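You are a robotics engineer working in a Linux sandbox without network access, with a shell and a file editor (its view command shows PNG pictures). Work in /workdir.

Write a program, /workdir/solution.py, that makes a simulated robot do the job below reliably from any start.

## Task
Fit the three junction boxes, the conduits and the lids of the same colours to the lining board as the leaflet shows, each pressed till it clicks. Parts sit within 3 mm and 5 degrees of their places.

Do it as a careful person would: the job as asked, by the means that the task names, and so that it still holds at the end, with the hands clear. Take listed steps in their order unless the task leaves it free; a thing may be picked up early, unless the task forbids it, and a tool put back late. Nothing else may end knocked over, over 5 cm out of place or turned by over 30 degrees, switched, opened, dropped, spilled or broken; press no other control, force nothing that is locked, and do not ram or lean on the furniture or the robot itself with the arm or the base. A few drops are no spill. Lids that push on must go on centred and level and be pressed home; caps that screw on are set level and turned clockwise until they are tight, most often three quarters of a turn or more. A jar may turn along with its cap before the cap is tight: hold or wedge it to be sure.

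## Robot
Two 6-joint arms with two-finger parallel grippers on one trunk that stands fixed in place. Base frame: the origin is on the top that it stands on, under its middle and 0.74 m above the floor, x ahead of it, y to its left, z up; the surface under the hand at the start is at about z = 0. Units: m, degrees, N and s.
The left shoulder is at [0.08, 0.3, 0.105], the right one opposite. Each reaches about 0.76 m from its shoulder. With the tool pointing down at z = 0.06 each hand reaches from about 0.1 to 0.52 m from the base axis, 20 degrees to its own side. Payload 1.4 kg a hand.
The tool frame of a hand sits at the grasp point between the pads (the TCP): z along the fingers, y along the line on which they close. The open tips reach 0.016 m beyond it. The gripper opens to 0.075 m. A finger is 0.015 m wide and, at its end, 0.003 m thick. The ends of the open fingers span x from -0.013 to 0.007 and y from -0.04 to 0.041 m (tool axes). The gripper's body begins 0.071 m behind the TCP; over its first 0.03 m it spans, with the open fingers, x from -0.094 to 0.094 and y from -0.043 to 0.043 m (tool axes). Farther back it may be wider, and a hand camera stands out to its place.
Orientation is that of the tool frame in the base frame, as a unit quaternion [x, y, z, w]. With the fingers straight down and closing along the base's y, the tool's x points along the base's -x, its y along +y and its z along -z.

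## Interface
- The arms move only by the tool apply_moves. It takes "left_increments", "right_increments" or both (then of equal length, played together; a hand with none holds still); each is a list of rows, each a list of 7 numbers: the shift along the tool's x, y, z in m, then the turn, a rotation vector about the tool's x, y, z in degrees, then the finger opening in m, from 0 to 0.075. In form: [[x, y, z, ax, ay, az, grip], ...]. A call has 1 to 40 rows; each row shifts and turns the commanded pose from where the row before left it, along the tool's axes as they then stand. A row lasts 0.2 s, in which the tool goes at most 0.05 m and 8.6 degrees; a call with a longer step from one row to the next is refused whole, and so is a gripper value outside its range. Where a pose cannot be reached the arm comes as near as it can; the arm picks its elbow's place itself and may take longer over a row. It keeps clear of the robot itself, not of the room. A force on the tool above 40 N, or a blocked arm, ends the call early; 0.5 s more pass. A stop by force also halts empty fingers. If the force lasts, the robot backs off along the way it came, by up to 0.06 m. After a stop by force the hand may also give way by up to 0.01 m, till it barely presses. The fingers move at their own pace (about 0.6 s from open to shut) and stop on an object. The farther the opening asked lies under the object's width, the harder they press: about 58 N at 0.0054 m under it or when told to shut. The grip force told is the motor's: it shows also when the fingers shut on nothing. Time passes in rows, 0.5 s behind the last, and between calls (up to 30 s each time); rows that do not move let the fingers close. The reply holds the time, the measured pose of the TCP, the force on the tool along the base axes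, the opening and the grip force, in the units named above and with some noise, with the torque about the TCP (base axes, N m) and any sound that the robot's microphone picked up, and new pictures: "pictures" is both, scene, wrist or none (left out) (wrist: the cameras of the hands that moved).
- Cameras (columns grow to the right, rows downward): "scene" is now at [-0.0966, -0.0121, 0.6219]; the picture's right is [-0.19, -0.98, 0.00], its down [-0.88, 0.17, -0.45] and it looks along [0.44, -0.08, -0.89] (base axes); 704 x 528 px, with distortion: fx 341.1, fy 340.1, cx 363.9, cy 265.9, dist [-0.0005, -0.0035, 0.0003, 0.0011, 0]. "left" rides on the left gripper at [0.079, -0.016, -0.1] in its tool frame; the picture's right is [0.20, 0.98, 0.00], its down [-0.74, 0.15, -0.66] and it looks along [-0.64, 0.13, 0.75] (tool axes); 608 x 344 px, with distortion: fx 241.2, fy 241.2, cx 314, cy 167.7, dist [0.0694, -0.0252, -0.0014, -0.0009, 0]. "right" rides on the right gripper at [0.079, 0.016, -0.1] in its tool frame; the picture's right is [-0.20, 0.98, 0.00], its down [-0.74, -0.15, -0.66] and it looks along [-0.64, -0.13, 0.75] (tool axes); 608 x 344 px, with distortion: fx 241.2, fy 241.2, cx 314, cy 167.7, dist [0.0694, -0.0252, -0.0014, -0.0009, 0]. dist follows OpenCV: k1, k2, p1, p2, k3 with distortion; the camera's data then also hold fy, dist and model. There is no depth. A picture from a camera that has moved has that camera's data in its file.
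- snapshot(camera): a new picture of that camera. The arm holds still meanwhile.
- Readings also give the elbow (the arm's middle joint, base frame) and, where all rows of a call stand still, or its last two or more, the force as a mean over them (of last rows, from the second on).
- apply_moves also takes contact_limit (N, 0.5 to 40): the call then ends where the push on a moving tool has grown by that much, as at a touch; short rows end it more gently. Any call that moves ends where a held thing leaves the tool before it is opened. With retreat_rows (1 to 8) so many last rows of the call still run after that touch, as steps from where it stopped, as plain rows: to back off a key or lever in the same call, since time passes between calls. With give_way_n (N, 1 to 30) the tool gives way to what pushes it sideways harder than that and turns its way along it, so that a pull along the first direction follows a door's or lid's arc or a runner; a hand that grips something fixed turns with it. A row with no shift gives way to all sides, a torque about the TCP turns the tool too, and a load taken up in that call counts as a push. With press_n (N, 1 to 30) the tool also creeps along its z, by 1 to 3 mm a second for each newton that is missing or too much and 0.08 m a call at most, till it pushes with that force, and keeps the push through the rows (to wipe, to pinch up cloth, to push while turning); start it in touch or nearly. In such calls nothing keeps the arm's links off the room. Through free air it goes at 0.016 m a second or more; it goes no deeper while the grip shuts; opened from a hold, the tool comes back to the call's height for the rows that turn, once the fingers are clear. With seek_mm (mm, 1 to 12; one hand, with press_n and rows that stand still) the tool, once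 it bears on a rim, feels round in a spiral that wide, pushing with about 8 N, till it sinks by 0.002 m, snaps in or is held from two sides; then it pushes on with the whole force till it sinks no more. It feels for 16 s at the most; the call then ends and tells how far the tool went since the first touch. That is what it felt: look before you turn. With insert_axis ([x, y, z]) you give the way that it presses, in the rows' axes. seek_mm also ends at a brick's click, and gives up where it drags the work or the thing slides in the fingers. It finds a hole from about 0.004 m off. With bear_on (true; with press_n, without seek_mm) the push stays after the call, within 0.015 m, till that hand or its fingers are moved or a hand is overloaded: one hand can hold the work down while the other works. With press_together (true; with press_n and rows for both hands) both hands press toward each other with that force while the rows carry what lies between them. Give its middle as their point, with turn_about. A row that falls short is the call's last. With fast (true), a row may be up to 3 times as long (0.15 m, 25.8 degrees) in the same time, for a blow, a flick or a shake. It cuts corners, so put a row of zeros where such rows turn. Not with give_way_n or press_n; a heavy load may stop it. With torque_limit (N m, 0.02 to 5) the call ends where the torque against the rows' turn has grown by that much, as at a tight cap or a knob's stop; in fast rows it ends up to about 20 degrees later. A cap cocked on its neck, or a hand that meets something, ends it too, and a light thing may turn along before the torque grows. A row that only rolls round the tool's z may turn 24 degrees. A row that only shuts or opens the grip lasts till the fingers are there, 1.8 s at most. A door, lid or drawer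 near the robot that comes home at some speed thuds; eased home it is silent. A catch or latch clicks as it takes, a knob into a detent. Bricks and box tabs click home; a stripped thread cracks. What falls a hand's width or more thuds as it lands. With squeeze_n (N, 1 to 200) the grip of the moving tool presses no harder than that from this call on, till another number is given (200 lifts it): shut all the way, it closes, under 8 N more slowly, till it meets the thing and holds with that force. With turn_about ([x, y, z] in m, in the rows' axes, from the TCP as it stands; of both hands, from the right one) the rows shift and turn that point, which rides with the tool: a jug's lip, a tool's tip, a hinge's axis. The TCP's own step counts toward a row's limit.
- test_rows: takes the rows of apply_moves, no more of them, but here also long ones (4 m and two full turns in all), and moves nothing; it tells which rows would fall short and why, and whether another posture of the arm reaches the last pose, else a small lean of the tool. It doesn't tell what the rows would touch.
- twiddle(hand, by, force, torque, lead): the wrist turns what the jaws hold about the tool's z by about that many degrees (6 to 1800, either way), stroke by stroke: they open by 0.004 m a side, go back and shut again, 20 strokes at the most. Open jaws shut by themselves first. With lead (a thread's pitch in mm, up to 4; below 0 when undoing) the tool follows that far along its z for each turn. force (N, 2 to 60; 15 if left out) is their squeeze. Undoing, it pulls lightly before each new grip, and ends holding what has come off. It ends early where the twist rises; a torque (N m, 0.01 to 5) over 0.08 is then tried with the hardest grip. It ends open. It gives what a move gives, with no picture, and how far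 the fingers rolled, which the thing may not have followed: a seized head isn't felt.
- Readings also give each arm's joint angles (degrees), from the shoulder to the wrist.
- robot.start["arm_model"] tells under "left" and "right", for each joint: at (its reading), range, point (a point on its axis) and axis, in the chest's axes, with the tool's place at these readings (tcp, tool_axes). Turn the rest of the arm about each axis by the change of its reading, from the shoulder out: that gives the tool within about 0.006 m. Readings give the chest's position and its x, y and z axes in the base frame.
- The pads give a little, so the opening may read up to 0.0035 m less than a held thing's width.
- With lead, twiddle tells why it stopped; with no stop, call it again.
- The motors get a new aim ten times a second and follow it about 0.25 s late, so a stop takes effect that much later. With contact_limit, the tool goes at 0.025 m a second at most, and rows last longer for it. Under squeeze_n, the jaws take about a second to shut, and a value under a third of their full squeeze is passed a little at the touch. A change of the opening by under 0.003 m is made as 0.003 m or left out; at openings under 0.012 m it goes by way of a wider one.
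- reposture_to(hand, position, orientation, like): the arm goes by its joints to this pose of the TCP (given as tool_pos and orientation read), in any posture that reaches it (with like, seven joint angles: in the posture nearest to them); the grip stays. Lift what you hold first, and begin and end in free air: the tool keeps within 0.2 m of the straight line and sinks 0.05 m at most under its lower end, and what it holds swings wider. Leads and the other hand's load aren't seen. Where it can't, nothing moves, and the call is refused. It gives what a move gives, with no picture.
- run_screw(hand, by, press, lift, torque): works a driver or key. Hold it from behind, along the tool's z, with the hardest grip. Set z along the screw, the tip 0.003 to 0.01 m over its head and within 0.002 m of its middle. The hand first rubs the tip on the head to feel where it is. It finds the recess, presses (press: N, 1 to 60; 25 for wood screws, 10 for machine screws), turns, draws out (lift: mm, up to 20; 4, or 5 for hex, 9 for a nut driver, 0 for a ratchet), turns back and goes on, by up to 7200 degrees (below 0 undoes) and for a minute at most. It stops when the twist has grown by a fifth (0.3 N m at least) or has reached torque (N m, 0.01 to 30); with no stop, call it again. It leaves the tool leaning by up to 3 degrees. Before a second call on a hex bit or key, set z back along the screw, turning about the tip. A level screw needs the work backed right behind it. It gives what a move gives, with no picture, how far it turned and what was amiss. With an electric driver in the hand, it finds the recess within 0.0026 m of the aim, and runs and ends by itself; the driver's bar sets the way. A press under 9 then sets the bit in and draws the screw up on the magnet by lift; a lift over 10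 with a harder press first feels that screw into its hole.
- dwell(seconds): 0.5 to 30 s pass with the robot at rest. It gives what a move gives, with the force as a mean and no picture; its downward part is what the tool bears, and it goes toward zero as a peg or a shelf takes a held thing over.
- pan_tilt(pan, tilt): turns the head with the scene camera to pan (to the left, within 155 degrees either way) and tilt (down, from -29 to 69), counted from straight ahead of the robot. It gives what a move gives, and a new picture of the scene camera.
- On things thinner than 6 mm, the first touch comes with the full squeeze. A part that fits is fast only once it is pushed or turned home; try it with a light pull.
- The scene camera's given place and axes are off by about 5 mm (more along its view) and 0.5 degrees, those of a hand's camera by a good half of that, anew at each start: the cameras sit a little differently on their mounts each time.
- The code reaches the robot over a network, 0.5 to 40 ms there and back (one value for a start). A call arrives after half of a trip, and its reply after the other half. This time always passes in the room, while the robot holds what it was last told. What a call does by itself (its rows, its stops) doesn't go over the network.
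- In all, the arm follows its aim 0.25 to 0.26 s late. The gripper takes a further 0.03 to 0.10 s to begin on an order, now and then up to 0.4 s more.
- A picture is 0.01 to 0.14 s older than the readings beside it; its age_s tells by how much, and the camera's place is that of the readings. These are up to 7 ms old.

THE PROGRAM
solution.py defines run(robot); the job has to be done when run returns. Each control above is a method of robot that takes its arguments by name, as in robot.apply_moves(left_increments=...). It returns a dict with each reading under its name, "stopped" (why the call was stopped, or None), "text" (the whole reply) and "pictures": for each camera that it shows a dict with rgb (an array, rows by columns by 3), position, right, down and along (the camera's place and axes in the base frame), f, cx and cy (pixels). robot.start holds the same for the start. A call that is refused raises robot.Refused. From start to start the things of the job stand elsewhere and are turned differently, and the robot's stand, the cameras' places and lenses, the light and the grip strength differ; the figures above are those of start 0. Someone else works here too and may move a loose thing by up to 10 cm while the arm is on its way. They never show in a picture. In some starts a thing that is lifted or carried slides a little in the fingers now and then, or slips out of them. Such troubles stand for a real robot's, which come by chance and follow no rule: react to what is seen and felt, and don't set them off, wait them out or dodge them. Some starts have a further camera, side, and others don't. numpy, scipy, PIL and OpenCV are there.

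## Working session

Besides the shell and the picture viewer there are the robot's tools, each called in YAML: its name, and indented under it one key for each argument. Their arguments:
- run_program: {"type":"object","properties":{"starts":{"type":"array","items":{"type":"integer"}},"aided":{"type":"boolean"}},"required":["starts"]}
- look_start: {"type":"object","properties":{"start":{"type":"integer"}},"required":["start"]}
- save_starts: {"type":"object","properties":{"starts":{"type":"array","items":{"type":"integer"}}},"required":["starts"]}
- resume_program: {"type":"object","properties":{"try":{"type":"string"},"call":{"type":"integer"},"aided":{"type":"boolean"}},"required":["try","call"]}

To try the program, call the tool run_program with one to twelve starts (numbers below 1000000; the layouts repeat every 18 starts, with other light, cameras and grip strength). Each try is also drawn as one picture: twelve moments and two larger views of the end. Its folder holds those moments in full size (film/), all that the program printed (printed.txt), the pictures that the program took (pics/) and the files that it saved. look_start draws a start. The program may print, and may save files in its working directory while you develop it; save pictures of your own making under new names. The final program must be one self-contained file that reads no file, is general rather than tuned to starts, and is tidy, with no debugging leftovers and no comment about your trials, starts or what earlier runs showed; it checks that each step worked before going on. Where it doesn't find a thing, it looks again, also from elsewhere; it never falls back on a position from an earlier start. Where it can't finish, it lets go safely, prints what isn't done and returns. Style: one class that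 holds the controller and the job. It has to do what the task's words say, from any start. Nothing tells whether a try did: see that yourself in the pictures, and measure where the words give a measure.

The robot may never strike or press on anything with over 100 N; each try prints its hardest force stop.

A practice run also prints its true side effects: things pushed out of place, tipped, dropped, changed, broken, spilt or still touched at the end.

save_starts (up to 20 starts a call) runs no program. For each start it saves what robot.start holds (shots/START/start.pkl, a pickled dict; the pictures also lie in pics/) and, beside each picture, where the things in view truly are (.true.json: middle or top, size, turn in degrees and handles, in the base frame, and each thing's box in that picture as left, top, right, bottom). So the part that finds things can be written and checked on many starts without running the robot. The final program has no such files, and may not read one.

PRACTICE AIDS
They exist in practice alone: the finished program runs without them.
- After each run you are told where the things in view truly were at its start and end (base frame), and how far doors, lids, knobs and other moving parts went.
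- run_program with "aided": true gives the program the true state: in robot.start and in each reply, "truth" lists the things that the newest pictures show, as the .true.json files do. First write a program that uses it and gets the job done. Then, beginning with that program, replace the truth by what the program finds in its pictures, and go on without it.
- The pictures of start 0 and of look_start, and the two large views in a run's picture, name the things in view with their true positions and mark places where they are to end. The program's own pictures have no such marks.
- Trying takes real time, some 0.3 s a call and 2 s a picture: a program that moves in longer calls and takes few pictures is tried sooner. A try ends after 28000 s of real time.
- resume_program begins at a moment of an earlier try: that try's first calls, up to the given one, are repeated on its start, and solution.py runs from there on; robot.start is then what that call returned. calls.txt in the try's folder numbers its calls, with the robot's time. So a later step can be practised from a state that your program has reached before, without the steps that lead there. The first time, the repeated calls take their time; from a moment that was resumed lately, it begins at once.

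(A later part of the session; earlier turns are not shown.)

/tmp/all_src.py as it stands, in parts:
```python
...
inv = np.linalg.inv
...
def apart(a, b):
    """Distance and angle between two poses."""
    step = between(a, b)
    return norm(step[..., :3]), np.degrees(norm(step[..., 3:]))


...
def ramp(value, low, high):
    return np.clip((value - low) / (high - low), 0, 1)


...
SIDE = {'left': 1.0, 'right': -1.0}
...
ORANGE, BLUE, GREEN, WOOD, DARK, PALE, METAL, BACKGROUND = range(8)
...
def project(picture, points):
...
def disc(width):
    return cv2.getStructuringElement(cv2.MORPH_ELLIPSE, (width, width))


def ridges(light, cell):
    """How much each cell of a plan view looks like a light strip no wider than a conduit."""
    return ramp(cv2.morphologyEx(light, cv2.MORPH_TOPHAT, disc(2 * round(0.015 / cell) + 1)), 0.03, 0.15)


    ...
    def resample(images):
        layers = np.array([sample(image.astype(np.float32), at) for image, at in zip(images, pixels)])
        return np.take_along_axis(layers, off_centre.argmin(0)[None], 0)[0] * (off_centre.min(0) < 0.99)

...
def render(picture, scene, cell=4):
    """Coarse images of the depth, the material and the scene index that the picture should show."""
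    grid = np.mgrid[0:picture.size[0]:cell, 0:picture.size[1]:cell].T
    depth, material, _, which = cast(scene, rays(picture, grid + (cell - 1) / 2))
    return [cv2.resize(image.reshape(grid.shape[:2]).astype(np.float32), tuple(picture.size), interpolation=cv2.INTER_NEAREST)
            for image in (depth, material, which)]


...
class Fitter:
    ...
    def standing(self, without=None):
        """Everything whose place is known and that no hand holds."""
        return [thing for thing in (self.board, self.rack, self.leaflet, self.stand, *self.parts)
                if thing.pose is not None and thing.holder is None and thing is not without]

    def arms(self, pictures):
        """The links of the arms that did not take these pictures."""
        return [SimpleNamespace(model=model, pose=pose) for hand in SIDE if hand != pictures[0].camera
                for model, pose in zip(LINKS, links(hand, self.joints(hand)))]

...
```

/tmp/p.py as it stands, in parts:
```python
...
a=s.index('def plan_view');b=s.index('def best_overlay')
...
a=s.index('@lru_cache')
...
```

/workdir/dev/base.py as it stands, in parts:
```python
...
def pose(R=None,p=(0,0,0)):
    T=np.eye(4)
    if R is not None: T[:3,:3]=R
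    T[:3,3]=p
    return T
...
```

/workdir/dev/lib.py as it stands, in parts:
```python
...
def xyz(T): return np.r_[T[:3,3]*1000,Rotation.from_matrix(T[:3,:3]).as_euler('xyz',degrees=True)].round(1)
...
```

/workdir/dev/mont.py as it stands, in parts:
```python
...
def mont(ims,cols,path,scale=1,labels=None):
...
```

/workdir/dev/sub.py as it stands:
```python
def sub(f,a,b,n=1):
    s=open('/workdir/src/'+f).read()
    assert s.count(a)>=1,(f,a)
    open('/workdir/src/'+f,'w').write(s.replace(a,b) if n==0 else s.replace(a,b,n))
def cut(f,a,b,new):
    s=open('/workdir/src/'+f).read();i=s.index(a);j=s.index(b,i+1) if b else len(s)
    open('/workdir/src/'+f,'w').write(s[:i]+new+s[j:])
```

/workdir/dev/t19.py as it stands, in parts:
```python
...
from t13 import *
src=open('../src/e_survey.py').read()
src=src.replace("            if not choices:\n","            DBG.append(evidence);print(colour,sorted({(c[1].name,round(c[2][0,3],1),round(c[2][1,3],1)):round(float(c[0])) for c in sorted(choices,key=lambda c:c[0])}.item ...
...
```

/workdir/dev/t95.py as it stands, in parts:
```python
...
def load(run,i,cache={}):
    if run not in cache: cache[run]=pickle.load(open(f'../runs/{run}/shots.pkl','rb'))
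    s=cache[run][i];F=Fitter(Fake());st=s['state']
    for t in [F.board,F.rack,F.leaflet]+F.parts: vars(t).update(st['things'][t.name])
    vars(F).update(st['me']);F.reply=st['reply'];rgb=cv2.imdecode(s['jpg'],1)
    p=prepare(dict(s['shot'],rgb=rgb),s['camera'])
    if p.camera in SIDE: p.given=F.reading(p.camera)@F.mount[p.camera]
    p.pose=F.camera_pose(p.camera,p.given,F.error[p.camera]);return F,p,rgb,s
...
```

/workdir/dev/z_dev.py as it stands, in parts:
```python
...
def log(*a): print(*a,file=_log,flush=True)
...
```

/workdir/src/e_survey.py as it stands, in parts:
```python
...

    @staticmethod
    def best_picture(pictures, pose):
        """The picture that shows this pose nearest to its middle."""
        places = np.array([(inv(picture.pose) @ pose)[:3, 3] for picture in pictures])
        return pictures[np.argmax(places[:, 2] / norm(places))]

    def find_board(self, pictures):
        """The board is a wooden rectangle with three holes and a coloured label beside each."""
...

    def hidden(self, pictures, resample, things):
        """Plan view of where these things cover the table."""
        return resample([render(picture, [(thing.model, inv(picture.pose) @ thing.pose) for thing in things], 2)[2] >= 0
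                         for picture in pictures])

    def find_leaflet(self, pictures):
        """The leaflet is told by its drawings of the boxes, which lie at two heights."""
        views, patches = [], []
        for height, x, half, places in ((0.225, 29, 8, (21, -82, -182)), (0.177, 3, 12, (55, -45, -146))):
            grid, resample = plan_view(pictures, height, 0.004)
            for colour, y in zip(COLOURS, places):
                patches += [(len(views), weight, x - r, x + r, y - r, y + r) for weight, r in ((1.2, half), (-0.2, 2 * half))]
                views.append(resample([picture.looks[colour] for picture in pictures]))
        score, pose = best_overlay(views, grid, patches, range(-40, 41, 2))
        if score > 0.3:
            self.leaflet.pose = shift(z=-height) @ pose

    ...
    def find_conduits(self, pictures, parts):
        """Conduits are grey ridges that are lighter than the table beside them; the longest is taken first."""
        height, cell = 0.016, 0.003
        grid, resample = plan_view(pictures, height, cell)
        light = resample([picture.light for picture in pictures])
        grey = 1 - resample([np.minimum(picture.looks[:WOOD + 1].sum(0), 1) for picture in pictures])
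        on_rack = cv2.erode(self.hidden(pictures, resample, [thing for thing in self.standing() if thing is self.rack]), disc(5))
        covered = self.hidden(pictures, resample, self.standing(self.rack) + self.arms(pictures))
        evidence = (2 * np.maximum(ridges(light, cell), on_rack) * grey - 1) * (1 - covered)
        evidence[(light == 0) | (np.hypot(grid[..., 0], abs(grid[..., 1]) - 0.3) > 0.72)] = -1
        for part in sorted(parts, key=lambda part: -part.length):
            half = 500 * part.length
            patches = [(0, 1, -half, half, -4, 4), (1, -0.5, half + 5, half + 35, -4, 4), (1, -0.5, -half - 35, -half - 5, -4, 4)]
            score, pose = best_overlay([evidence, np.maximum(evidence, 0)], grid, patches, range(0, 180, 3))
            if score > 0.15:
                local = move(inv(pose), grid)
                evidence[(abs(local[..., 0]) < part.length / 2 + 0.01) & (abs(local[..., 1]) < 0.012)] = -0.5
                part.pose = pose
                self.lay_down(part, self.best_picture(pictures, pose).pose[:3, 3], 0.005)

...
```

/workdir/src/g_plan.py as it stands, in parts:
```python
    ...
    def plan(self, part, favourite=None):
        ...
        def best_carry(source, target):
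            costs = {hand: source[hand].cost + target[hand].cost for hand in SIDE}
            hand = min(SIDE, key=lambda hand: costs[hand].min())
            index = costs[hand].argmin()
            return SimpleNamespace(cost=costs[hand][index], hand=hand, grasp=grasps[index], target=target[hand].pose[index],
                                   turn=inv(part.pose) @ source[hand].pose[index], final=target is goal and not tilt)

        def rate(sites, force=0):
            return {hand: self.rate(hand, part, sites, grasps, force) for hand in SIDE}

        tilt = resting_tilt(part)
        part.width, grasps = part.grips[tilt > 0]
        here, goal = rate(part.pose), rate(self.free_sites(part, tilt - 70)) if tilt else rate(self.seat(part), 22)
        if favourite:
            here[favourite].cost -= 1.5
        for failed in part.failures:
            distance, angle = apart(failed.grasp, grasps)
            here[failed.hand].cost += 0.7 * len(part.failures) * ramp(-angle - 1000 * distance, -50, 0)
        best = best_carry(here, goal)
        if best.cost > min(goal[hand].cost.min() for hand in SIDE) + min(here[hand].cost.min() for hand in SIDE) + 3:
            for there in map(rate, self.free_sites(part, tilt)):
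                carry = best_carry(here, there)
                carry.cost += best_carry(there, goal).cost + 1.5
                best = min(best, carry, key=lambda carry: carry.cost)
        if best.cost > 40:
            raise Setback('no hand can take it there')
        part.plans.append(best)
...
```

```bash
cd /workdir/runs; for s in 221 222; do echo == $s; grep "DROP\|FALLEN\|SETBACK\| plan \|CHECK\|STOP" 049_start$s/log.txt | grep -v conduit | sed 's/  */ /g; s/ q \[.*//; s/; the comm.*//' | awk '/DROP/{on=1} on{print} /CHECK/{on=0}' | cut -c1-165 | awk '!(/plan/ && p) {print} {p=/plan/ && 0}' | grep -v "plan.*tilt 0 final" | head -60; done
```

```text
== 221
DROP orange box [198.6 90.9 95.8 37.4 -0.9 149.4]
SETBACK #35 orange box let go
 pic12 FALLEN orange box [0.83 0.83 0.83] True [ 157.9 8.3 27.1 176.9 -89.2 -146.1] tilt 91 [[0.147, -0.001, 0.028]]
 plan orange box left tilt 90 stage [140. -50. 28. -90. -90. 0.] cost 2.4
 plan orange box left tilt 90 stage [ 240. -100. 18.5 0. -20. 180. ] cost 2.3
 pic17 FALLEN orange box [0.88 0.88 0.88] True [ 140.3 -48. 26.1 49.4 -89.8 -139.3] tilt 90 [[0.142, -0.038, 0.028]]
 plan orange box left tilt 90 stage [ 240. -100. 18.5 0. -20. 180. ] cost 0.8
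 pic22 FALLEN orange box [0.95 0.95 0.95] False [ 235.8 -105.2 20. -10.5 -17.1 -148. ] tilt 20 [[0.248, -0.108, 0.027]]
SETBACK #93 orange box it is not where it was seen
 pic26 FALLEN orange box [0.95 0.95 0.95] False [ 246.5 -105.6 12. -0. 0. -143.8] tilt 0 [[0.248, -0.108, 0.027]]
 #119 apply_moves {} STOP stopped in row 10 (left hand): the held thing left the tool
SETBACK #119 orange box the arm was stopped
SETBACK #128 orange box it is not where it was seen
 plan orange box left tilt 0 stage [ 100. -100. 12. 0. 0. -90.] cost 2.0
 pic33 FALLEN orange box [0.89 0.87 0.84] True [348.1 20.4 51.6 -0.3 -0.9 -86.1] tilt 1 [[0.35, 0.02, 0.067]]
 plan orange box left tilt 0 stage [ 100. -100. 12. 0. 0. -90.] cost 0.5
 pic38 FALLEN orange box [0.94 0.93 0.93] False [ 101.5 -100.9 12. 0. -0. -89.6] tilt 0 [[0.101, -0.103, 0.027]]
 CHECK orange box t 514.9 real 698
DROP blue box [ 437. -104.8 103.7 -1.4 -46.5 -1.3]
SETBACK #222 blue box let go
 pic53 FALLEN blue box [0.83 0.82 0.82] True [ 496.2 -102.9 27.2 -5.9 88.9 -6.5] tilt 89 [[0.512, -0.101, 0.028]]
 plan blue box right tilt 90 stage [140. -50. 28. -90. 90. 0.] cost 2.7
 plan blue box left tilt 90 stage [ 240. -100. 18.5 -0. 20. -0. ] cost 2.3
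 pic58 FALLEN blue box [0.88 0.87 0.87] True [139.5 -46.2 25.3 60.1 89.9 149.6] tilt 90 [[0.141, -0.035, 0.028]]
 plan blue box left tilt 90 stage [ 240. -100. 18.5 0. 20. 0. ] cost 0.8
 pic63 FALLEN blue box [0.95 0.95 0.95] False [ 232.1 -101.9 21.3 0.2 20. 0.7] tilt 20 [[0.241, -0.104, 0.027]]
 CHECK blue box t 853.7 real 1183
DROP green box [308.8 60.1 143.5 0.2 -29.1 -35.2]
SETBACK #378 green box let go
 pic86 FALLEN green box [0.84 0.83 0.83] True [322.6 61.8 79.4 -59.7 -33.9 -5. ] tilt 65 [[0.321, 0.075, 0.086]]
 plan green box left tilt 90 stage [100. 100. 18.5 -20. 0. -45. ] cost 12.7
 pic87 FALLEN green box [0.9 0.9 0.9] True [321.9 65.2 78.4 -58.9 -33.6 -5.7] tilt 65 [[0.321, 0.075, 0.086]]
 plan green box left tilt 90 stage [ 100. -100. 18.5 -20. 0. -0. ] cost 7.0
 pic92 FALLEN green box [0.97 0.97 0.97] False [ 96.1 -108.4 21.5 -20. -0.6 -1.6] tilt 20 [[0.098, -0.105, 0.027]]
SETBACK #426 green box it is not where it was seen
 pic97 FALLEN green box [0.92 0.91 0.91] False [ 96.9 -102.1 12. 0. -0. -0.6] tilt 0 [[0.098, -0.105, 0.027]]
 CHECK green box t 1325.7 real 1938
DROP orange lid [229.4 196.1 114.1 51.9 -38.7 -57.1]
SETBACK #1105 orange lid let go
 pic271 FALLEN orange lid [0.78 0.77 0.77] True [ 253.8 167.7 55.7 -32.6 -1.6 -105.5] tilt 33 [[0.262, 0.164, 0.064]]
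 #1159 apply_moves {} STOP stopped in row 5 (left hand): the force on the tool passed its limit at 40 N (the readings are from after the stop)
SETBACK #1159 orange lid the arm was stopped
 pic286 FALLEN orange lid [0.94 0.94 0.94] False [137. 98.8 5. 0. 0. 82.1] tilt 0 [[0.138, 0.098, 0.014]]
 CHECK orange lid t 3102.4 real 4503
DROP blue lid [269.1 72.2 147.9 57.1 -39.3 -17.3]
SETBACK #1244 blue lid let go
 pic301 FALLEN blue lid [0.57 0.57 0.5 ] True [325. 74.3 9. 86.8 -27. -70.1] tilt 87 []
SETBACK #1272 blue lid it is not where it was seen
 pic308 FALLEN blue lid [0. 0. 0.] False [294.3 75.5 44.7 -0. -0. 38.4] tilt 0 [[0.255, 0.07, 0.056], [0.267, 0.069, 0.096]]
SETBACK #1300 blue lid it is not where it was seen
 pic315 FALLEN blue lid [0.62 0.57 0.56] True [305.6 71. 25.9 56.3 13.1 81.7] tilt 57 [[0.255, 0.07, 0.056]]
SETBACK #1328 blue lid it is not where it was seen
 pic322 FALLEN blue lid [0.44 0.42 0.42] False [294.2 75.6 44.7 -0. -0. 38.3] tilt 0 [[0.255, 0.07, 0.056], [0.267, 0.069, 0.096]]
 pic323 FALLEN blue lid [] False [305.9 69.7 44.7 -0. -0. 37.2] tilt 0 [[0.255, 0.07, 0.056]]
SETBACK #1362 blue lid it is not where it was seen
 pic330 FALLEN blue lid [0.67 0.66 0.65] True [336. 71.6 10.5 76.7 53.7 -98.6] tilt 82 []
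SETBACK #1390 blue lid it is not where it was seen
 pic337 FALLEN blue lid [0. 0. 0.] False [294.2 75.7 44.7 -0. -0. 38.6] tilt 0 [[0.255, 0.07, 0.056], [0.267, 0.069, 0.096]]
SETBACK #1418 blue lid it is not where it was seen
 pic344 FALLEN blue lid [0.55 0.55 0.52] False [294.3 75.5 44.7 -0. -0. 38.3] tilt 0 [[0.255, 0.07, 0.056], [0.267, 0.069, 0.096]]
== 222
DROP orange box [240.5 65.5 118. -58.7 -0.7 -24.3]
SETBACK #69 orange box let go
 pic20 FALLEN orange box [0.84 0.84 0.81] True [253.3 38.6 51. 0.9 -0.5 45.7] tilt 1 [[0.249, 0.04, 0.067]]
 CHECK orange box t 269.7 real 381
DROP blue box [265.2 -5.7 120.6 -0.8 39.6 64.8]
SETBACK #157 blue box let go
 pic37 FALLEN blue box [0.87 0.77 0.77] False [246.6 -36.6 12. -0. -0. 88.5] tilt 0 [[0.244, -0.033, 0.029]]
 CHECK blue box t 498.3 real 663
DROP green box [316.2 28. 144.2 0.1 -29.2 -35.9]
SETBACK #221 green box let go
 pic49 FALLEN green box [0.73 0.73 0.73] False [ 419.9 -190.2 12. -0. 0. 1.9] tilt 0 [[0.42, -0.185, 0.027]]
 CHECK green box t 657.5 real 853
DROP orange lid [409.5 47.8 154. 48.5 -38.2 -38.8]
SETBACK #687 orange lid let go
 pic158 FALLEN orange lid [0.46 0.46 0.46] False [482.5 86.4 5. 0. -0. 2.3] tilt 0 []
SETBACK #703 orange lid it is not where it was seen
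 pic162 FALLEN orange lid [0.3 0.28 0.27] False [482.5 86.5 5. 0. -0. 2.2] tilt 0 []
SETBACK #721 orange lid it is not where it was seen
 plan orange lid left tilt 0 stage [ 240. -100. 5. 0. 0. -90.] cost 2.1
 pic167 FALLEN orange lid [0.4 0.37 0.37] False [484.5 86.9 5. 0. -0. 2.1] tilt 0 []
SETBACK #738 orange lid it is not where it was seen
 pic171 FALLEN orange lid [0.7 0.7 0.7] True [409.6 73.7 87.9 -3.6 12.8 176.7] tilt 13 [[0.405, 0.079, 0.095], [0.395, 0.07, 0.056]]
 plan orange lid left tilt 0 stage [120. 0. 5. 0. 0. -90.] cost 1.8
 plan orange lid right tilt 0 stage [ 240. -100. 5. 0. 0. 0.] cost 1.8
 pic176 FALLEN orange lid [0.86 0.83 0.83] False [120. -0.3 5. 0. 0. -89.9] tilt 0 [[0.116, 0.001, 0.014]]
 plan orange lid right tilt 0 stage [ 240. -100. 5. 0. 0. 0.] cost 0.3
 plan orange lid right tilt 0 stage [ 240. -100. 5. 0. 0. 0.] cost 1.8
 pic181 FALLEN orange lid [0.97 0.96 0.96] False [ 240.2 -101.1 5. -0. -0. -0.7] tilt 0 [[0.237, -0.1, 0.014]]
 plan orange lid right tilt 0 stage [ 240. -100. 5. 0. 0. 0.] cost 0.3
 plan orange lid right tilt 0 stage [ 240. -100. 5. 0. 0. 0.] cost 1.8
 pic186 FALLEN orange lid [0.93 0.92 0.91] False [236.4 -97.6 5. -0. -0. 1.2] tilt 0 [[0.233, -0.097, 0.014]]
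 plan orange lid right tilt 0 stage [ 240. -100. 5. 0. 0. 0.] cost 0.3
SETBACK #841 orange lid no grasp takes it to its seat
 plan orange lid right tilt 0 stage [ 240. -100. 5. 0. 0. 90.] cost 1.9
 pic194 FALLEN orange lid [0.9 0.89 0.89] False [ 235.1 -100.5 5. 0. 0. 0.2] tilt 0 [[0.232, -0.096, 0.014]]
 plan orange lid right tilt 0 stage [ 240. -100. 5. 0. 0. 90.] cost 0.4
 plan orange lid right tilt 0 stage [ 240. -100. 5. 0. 0. 90.] cost 1.9
 pic199 FALLEN orange lid [0.85 0.85 0.84] False [ 236. -102. 5. 0. -0. 89.9] tilt 0 [[0.232, -0.099, 0.014]]
 plan orange lid right tilt 0 stage [ 240. -100. 5. 0. 0. 90.] cost 0.4
 plan orange lid right tilt 0 stage [ 240. -100. 5. 0. 0. 90.] cost 1.9
 pic204 FALLEN orange lid [0.9 0.89 0.89] False [ 240.5 -100.1 5. 0. 0. 90. ] tilt 0 [[0.237, -0.099, 0.014]]
 plan orange lid right tilt 0 stage [ 240. -100. 5. 0. 0. 90.] cost 0.4
 plan orange lid right tilt 0 stage [ 240. -100. 5. 0. 0. 90.] cost 1.9
 pic209 FALLEN orange lid [0.9 0.89 0.89] False [ 239.2 -101.4 5. -0. -0. 90. ] tilt 0 [[0.237, -0.1, 0.014]]
 plan orange lid right tilt 0 stage [ 240. -100. 5. 0. 0. 90.] cost 0.4
SETBACK #933 orange lid no grasp takes it to its seat
 plan orange lid right tilt 0 stage [ 240. -100. 5. 0. 0. -90.] cost 3.3
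 pic217 FALLEN orange lid [0.96 0.95 0.95] False [ 240. -103. 5. 0. 0. -0.] tilt 0 [[0.237, -0.098, 0.014]]
 plan orange lid right tilt 0 stage [ 240. -100. 5. 0. 0. -90.] cost 1.8
 plan orange lid right tilt 0 stage [ 240. -100. 5. 0. 0. -90.] cost 3.3
 pic222 FALLEN orange lid [0.95 0.95 0.94] False [239.9 -99.8 5. -0. -0. -88.7] tilt 0 [[0.239, -0.098, 0.014]]
 plan orange lid right tilt 0 stage [ 240. -100. 5. 0. 0. -90.] cost 1.8
 plan orange lid right tilt 0 stage [ 240. -100. 5. 0. 0. -90.] cost 3.3
 pic227 FALLEN orange lid [0.92 0.91 0.91] False [ 239.1 -100.5 5. -0. -0. -90.2] tilt 0 [[0.238, -0.099, 0.014]]
 plan orange lid right tilt 0 stage [ 240. -100. 5. 0. 0. -90.] cost 1.8
 plan orange lid right tilt 0 stage [ 240. -100. 5. 0. 0. -90.] cost 3.3
 pic232 FALLEN orange lid [0.95 0.95 0.95] False [ 240.1 -101.1 5. -0. -0. -90.8] tilt 0 [[0.239, -0.099, 0.014]]
 plan orange lid right tilt 0 stage [ 240. -100. 5. 0. 0. -90.] cost 1.8
SETBACK #1029 orange lid no grasp takes it to its seat
 plan orange lid left tilt 0 stage [ 240. -100. 5. 0. 0. 180.] cost 3.6
```

```bash
cd /workdir/dev && cat > t96.py <<'E'
from t95 import *
import re
def cases(runs):
    for run in runs:
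        L=open(f'../runs/{run}/log.txt').read();S=pickle.load(open(f'../runs/{run}/shots.pkl','rb'))
        for m in re.finditer(r'SETBACK #(\d+) (\w+ conduit) let go',L):
            i=next(i for i,s in enumerate(S) if s['call']>int(m.group(1)) and s['camera']=='scene')
            yield run,i,m.group(2)
if __name__=='__main__':
    C=list(cases(['049_start%d'%s for s in(221,222,223,224)]));pickle.dump(C,open('/tmp/cc.pkl','wb'));ims=[];lab=[]
    for run,i,name in C:
        F,p,rgb,s=load(run,i+2);u=project(p,(inv(p.pose)@F.board.pose)[:3,3]).astype(int);x=np.clip(u[0]-150,0,404);y=np.clip(u[1]-85,0,300)
        ims.append(cv2.resize(rgb[y:y+170,x:x+300],None,fx=1.5,fy=1.5,interpolation=cv2.INTER_CUBIC));lab.append(run[-3:]+name[:6])
        print(run,i,name,[x['centre'] for x in s['truth'] if x['name']==name])
    mont(ims,3,'/workdir/view/a.png',1,lab)
E
python3 t96.py; cd ../runs; for s in 223 224; do echo == $s; grep "DROP\|FALLEN\|SETBACK\| plan \|CHECK\|STOP" 049_start$s/log.txt | grep -v conduit | sed 's/  */ /g; s/ q \[.*//; s/; the comm.*//' | awk '/DROP/{on=1} on{print} /CHECK/{on=0}' | cut -c1-135 | grep -v "plan.*tilt 0" | head -38; done
```

```text
049_start221 112 short conduit [[0.361, 0.262, 0.05]]
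049_start221 139 medium conduit [[0.235, 0.247, 0.078]]
049_start221 192 long conduit [[0.265, 1.205, -0.73]]
049_start222 58 short conduit [[0.434, 0.159, 0.05]]
049_start222 90 medium conduit [[0.362, 0.368, 0.05]]
049_start222 121 long conduit [[0.373, 0.302, 0.061]]
049_start223 80 short conduit [[0.346, 0.264, 0.05]]
049_start223 110 medium conduit [[0.387, 0.313, 0.077]]
049_start223 143 long conduit [[0.394, 0.445, 0.039]]
049_start224 111 short conduit [[0.349, 0.157, 0.05]]
049_start224 160 medium conduit [[0.299, -0.219, 0.01]]
049_start224 172 long conduit [[0.45, 0.249, 0.01]]
== 223
DROP orange box [151.4 94.6 97.1 37.5 -0.5 149.6]
SETBACK #54 orange box let go
 pic16 FALLEN orange box [0.83 0.83 0.82] True [122.1 48.7 27.7 116.1 -89.9 -56.9] tilt 90 [[0.112, 0.034, 0.028]]
 plan orange box right tilt 90 stage [ 160. -100. 18.5 0. -20. -45. ] cost 2.9
 pic20 FALLEN orange box [0.81 0.79 0.79] True [123.2 49.5 29.2 -91.3 -0.2 148.9] tilt 91 [[0.112, 0.034, 0.028]]
 plan orange box right tilt 90 stage [ 240. -100. 18.5 -20. 0. -90. ] cost 0.7
 pic25 FALLEN orange box [0.92 0.91 0.91] False [ 237.2 -101.1 19.4 -20. 0.1 -89.7] tilt 20 [[0.237, -0.104, 0.027]]
 pic30 FALLEN orange box [0.81 0.75 0.71] False [142.5 100.5 12. -0. -0. -0.2] tilt 0 [[0.139, 0.101, 0.027]]
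 CHECK orange box t 452.3 real 608
DROP blue box [192. -77.2 96.3 2.1 -46.7 -4.5]
SETBACK #208 blue box let go
 pic47 FALLEN blue box [0.91 0.86 0.85] False [241.3 -84.2 12. 0. -0. 52.4] tilt 0 [[0.237, -0.086, 0.027]]
 CHECK blue box t 705.6 real 925
DROP green box [380.6 -1.8 130.3 0.9 -31.3 89. ]
SETBACK #277 green box let go
 pic61 FALLEN green box [0.84 0.84 0.84] True [ 363.1 -118.4 27.9 -90.7 -0.3 176.4] tilt 91 [[0.358, -0.138, 0.028]]
 plan green box right tilt 90 stage [ 240. -100. 18.5 -20. 0. -90. ] cost 2.6
 pic62 FALLEN green box [0.84 0.84 0.81] True [ 367.9 -121.2 29.1 -62.6 -89.3 148.7] tilt 90 [[0.358, -0.138, 0.028]]
 plan green box right tilt 90 stage [ 180. -100. 18.5 0. -20. -45. ] cost 1.5
 pic67 FALLEN green box [0.38 0.36 0.36] False [ 180.9 -103.5 19.6 0.2 -20. -45.7] tilt 20 [[0.164, -0.1, 0.027]]
SETBACK #323 green box it is not where it was seen
 pic71 FALLEN green box [0.63 0.62 0.62] False [163.7 -98. 12. 0. -0. -43. ] tilt 0 [[0.164, -0.1, 0.027]]
 CHECK green box t 1026.1 real 1417
DROP orange lid [390.3 64.3 148.9 49.2 -36.5 -38.9]
SETBACK #773 orange lid let go
 pic184 FALLEN orange lid [0.69 0.68 0.67] True [ 490.8 79.4 18.1 -138.9 0.9 -77.9] tilt 139 [[0.491, 0.078, 0.015]]
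 plan orange lid left tilt 135 stage [140. 0. 21.9 180. 45. 90. ] cost 31.4
 plan orange lid right tilt 135 stage [200. -50. 25.4 0. -65. 180. ] cost 2.2
 pic189 FALLEN orange lid [0.78 0.78 0.78] True [141.8 3.8 20.3 179.2 -41.4 -91.2] tilt 139 [[0.136, -0.004, 0.015]]
 plan orange lid right tilt 135 stage [ 220. -100. 25.4 65. 0. 90. ] cost 0.8
SETBACK #853 orange lid it is not where it was seen
 pic197 FALLEN orange lid [0.86 0.85 0.85] False [ 214.2 -102.8 5. 0. 0. 3.4] tilt 0 [[0.209, -0.104, 0.014]]
 CHECK orange lid t 2355.7 real 3398
DROP blue lid [ 243.8 -26.5 107.4 -53.9 26.9 -141.3]
SETBACK #922 blue lid let go
 pic211 FALLEN blue lid [0.98 0.97 0.97] False [212.2 -43.5 5. 0. -0. 83.3] tilt 0 [[0.207, -0.045, 0.014]]
 CHECK blue lid t 2501.3 real 3557
DROP green lid [414.3 -64.1 121.3 46. -36.2 -34.4]
== 224
DROP orange box [194.4 169.9 126. -31.9 -0.4 89.4]
SETBACK #66 orange box let go
 pic20 FALLEN orange box [0.93 0.93 0.92] False [158.7 91.3 12. -0. 0. -9.4] tilt 0 [[0.158, 0.093, 0.027]]
 CHECK orange box t 264.4 real 387
DROP blue box [ 277.6 -368.4 111.7 -0.3 20.2 69.6]
SETBACK #126 blue box let go
 pic32 FALLEN blue box [0.8 0.79 0.78] True [ 235.9 -482.8 28.7 89.2 -87.9 -17. ] tilt 90 [[0.234, -0.494, 0.028]]
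 plan blue box right tilt 90 stage [ 360. -200. 18.5 -0. 20. -0. ] cost 2.0
SETBACK #160 blue box it is not where it was seen
 pic40 FALLEN blue box [0.94 0.93 0.93] False [ 361.6 -194.2 12. -0. 0. 90. ] tilt 0 [[0.362, -0.192, 0.027]]
SETBACK #192 blue box it is not seen in the hand
 pic50 FALLEN blue box [0.95 0.95 0.94] False [ 99.7 100.6 12. 0. 0. 89.5] tilt 0 [[0.098, 0.102, 0.027]]
 pic55 FALLEN blue box [0.94 0.94 0.92] False [139.8 0.4 12. -0. 0. 45.1] tilt 0 [[0.137, 0.003, 0.027]]
 pic60 FALLEN blue box [0.95 0.95 0.95] False [139.3 0.7 12. -0. 0. 44.9] tilt 0 [[0.138, 0.004, 0.027]]
 pic65 FALLEN blue box [0.91 0.91 0.91] False [140.3 0.3 12. -0. -0. 44.9] tilt 0 [[0.138, 0.003, 0.027]]
SETBACK #296 blue box no grasp takes it to its seat
 pic73 FALLEN blue box [0.94 0.94 0.93] False [139. 1.2 12. -0. 0. 44.6] tilt 0 [[0.138, 0.003, 0.027]]
SETBACK #315 blue box it is not where it was seen
 pic78 FALLEN blue box [0.95 0.94 0.94] False [158.6 49.1 12. 0. 0. 45.7] tilt 0 [[0.157, 0.051, 0.027]]
 CHECK blue box t 982.0 real 1459
DROP green box [358.9 -29.5 144.8 -0.4 -44.4 80.3]
SETBACK #398 green box let go
 pic95 FALLEN green box [0.95 0.94 0.94] True [ 348.1 7.4 62.7 43.1 -0.2 -152.9] tilt 43 [[0.342, 0.018, 0.074]]
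 pic100 FALLEN green box [0.81 0.77 0.77] False [141.2 0.9 12. -0. 0. 90.4] tilt 0 [[0.139, 0.004, 0.027]]
 CHECK green box t 1282.6 real 1936
DROP orange lid [265.2 53.7 151.5 22.7 -55.7 -33.8]
SETBACK #1281 orange lid let go
```

View /workdir/view/a.png

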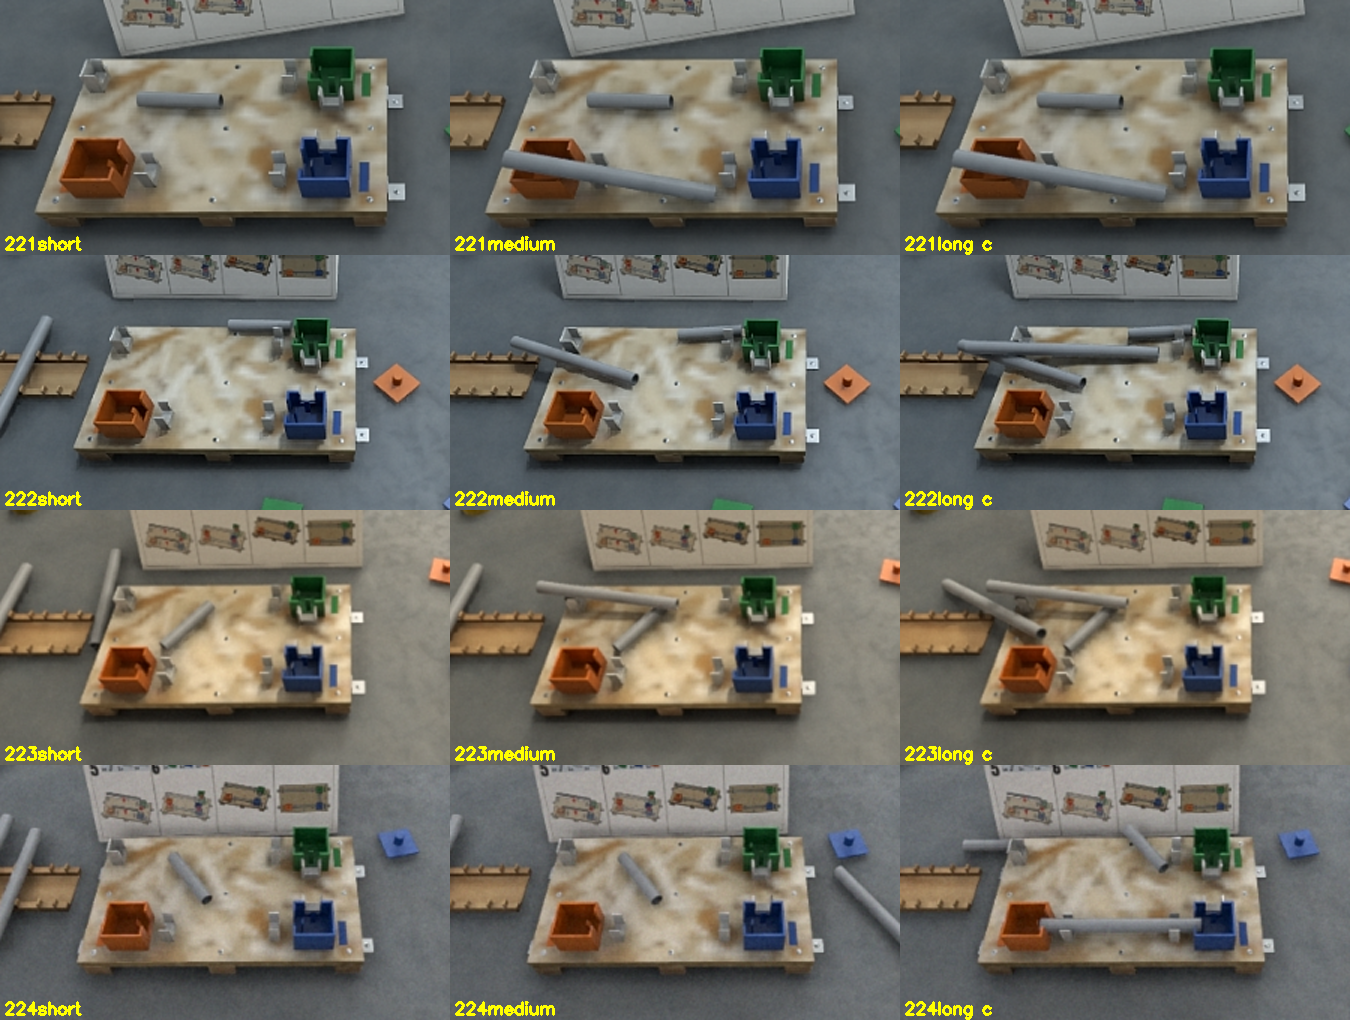

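```bash
cd /workdir/dev && python3 - <<'E'
from sub import *
# failure penalty applies to every carry
sub('g_plan.py',"costs = {hand: source[hand].cost + target[hand].cost for hand in SIDE}","costs = {hand: source[hand].cost + target[hand].cost + distrust[hand] for hand in SIDE}")
cut('g_plan.py',"        for failed in part.failures:","        best = best_carry(here, goal)","""        distrust = dict.fromkeys(SIDE, 0)
        for failed in part.failures:
            distance, angle = apart(failed.grasp, grasps)
            distrust[failed.hand] += 0.7 * len(part.failures) * ramp(-angle - 1000 * distance, -50, 0)
""")
# conduits over wood and boxes
cut('e_survey.py',"        on_rack = cv2.erode","        evidence[(light == 0)","""        beds = [self.rack] + [thing for thing in (self.board, *self.parts[:3]) if any(part.failures for part in parts)]
        on_bed = cv2.erode(self.hidden(pictures, resample, [thing for thing in self.standing() if thing in beds], WOOD), disc(5))
        covered = self.hidden(pictures, resample, self.standing(self.rack) + self.arms(pictures))
        evidence = (2 * np.maximum(ridges(light, cell), on_bed) * grey - 1) * np.maximum(1 - covered, on_bed)
""")
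cut('e_survey.py',"    def hidden(self","    def find_leaflet",'''    @staticmethod
    def hidden(pictures, resample, things, last=METAL):
        """Plan view of where these things cover the table with one of the materials up to `last`."""
        return resample([render(picture, [(thing.model, inv(picture.pose) @ thing.pose) for thing in things], 2)[1] <= last
                         for picture in pictures])

''')
sub('e_survey.py',"[thing for thing in self.standing() if thing in beds]","[thing for thing in self.standing() if thing.name in beds]")
sub('e_survey.py',"beds = [self.rack] + [thing for thing in (self.board, *self.parts[:3]) if any(part.failures for part in parts)]","beds = ['rack'] + [thing.name for thing in (self.board, *self.parts[:3]) if any(part.failures for part in parts)]")
E
cat > t97.py <<'E'
from t95 import *
import lib
C=pickle.load(open('/tmp/cc.pkl','rb'));ims=[];lab=[]
_b=lib.best_overlay;EV=[]
def bo(v,*a):
    r=_b(v,*a);EV.append((v[0].copy(),r[0]));return r
lib.best_overlay=bo
for run,i,name in C:
    P=[load(run,i+k)[1] for k in range(3)];F,p,rgb,s=load(run,i+3)
    F.reply=load(run,i+2)[0].reply
    cs=[c for c in F.parts if c.kind=='conduit' and not c.fitted]
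    for c in cs: c.pose=None
    EV.clear();F.find_conduits(P,cs);part=next(c for c in cs if c.name==name)
    tr=[x for x in load(run,i+2)[3]['truth'] if x['name']==name]
    print(run[-3:],name,part.pose is not None and xyz(part.pose),[(x['centre'],x['yaw']) for x in tr],np.round([e[1] for e in EV],2))
    y=int((F.board.pose[1,3]+0.9)/0.003);e=EV[0][0][70:210,y-100:y+120][::-1,::-1]
    ims.append(cv2.resize(np.uint8(np.dstack([e*127+128]*3)),None,fx=2,fy=2));lab.append(run[-3:]+name[:6])
mont(ims,3,'/workdir/view/a.png',1,lab)
E
OMP_NUM_THREADS=1 python3 t97.py
```

```text
221 short conduit [391.8 279.4  10.    0.    0.   90. ] [([0.361, 0.262, 0.05], -2.0)] [1. 1. 1.]
221 medium conduit [277.6 291.4  10.    0.    0.   81. ] [([0.235, 0.247, 0.078], 86.0)] [1.   0.78 1.  ]
221 long conduit [274.6 276.4  10.    0.    0.   78. ] [([0.265, 1.205, -0.73], -16.0)] [0.77 0.25 0.28]
222 short conduit [478.9 165.3  10.    0.    0.   93. ] [([0.434, 0.159, 0.05], -1.0)] [1. 1. 1.]
222 medium conduit [394.8 381.5  10.    0.    0.   69. ] [([0.362, 0.368, 0.05], 71.0)] [1.   0.89 0.86]
222 long conduit [418.8 360.5  10.    0.    0.   84. ] [([0.373, 0.302, 0.061], -88.0)] [0.8  0.65 0.94]
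223 short conduit [379.8 282.4  10.    0.    0.  138. ] [([0.346, 0.264, 0.05], 55.0)] [1.   0.99 0.99]
223 medium conduit [442.9 333.5  10.    0.    0.   75. ] [([0.387, 0.313, 0.077], -95.0)] [1.   0.84 0.96]
223 long conduit [406.8 447.6  10.    0.    0.   60. ] [([0.394, 0.445, 0.039], 57.0)] [0.77 0.82 0.96]
224 short conduit [379.7 165.3  10.    0.    0.   42. ] [([0.349, 0.157, 0.05], -53.0)] [1.   1.   0.99]
224 medium conduit [ 301.6 -222.3   10.     0.     0.    33. ] [([0.299, -0.219, 0.01], -147.0)] [1.   1.   0.99]
224 long conduit [289.6 114.2  10.    0.    0.   87. ] [([0.45, 0.249, 0.01], 91.0)] [0.46 0.77]
```

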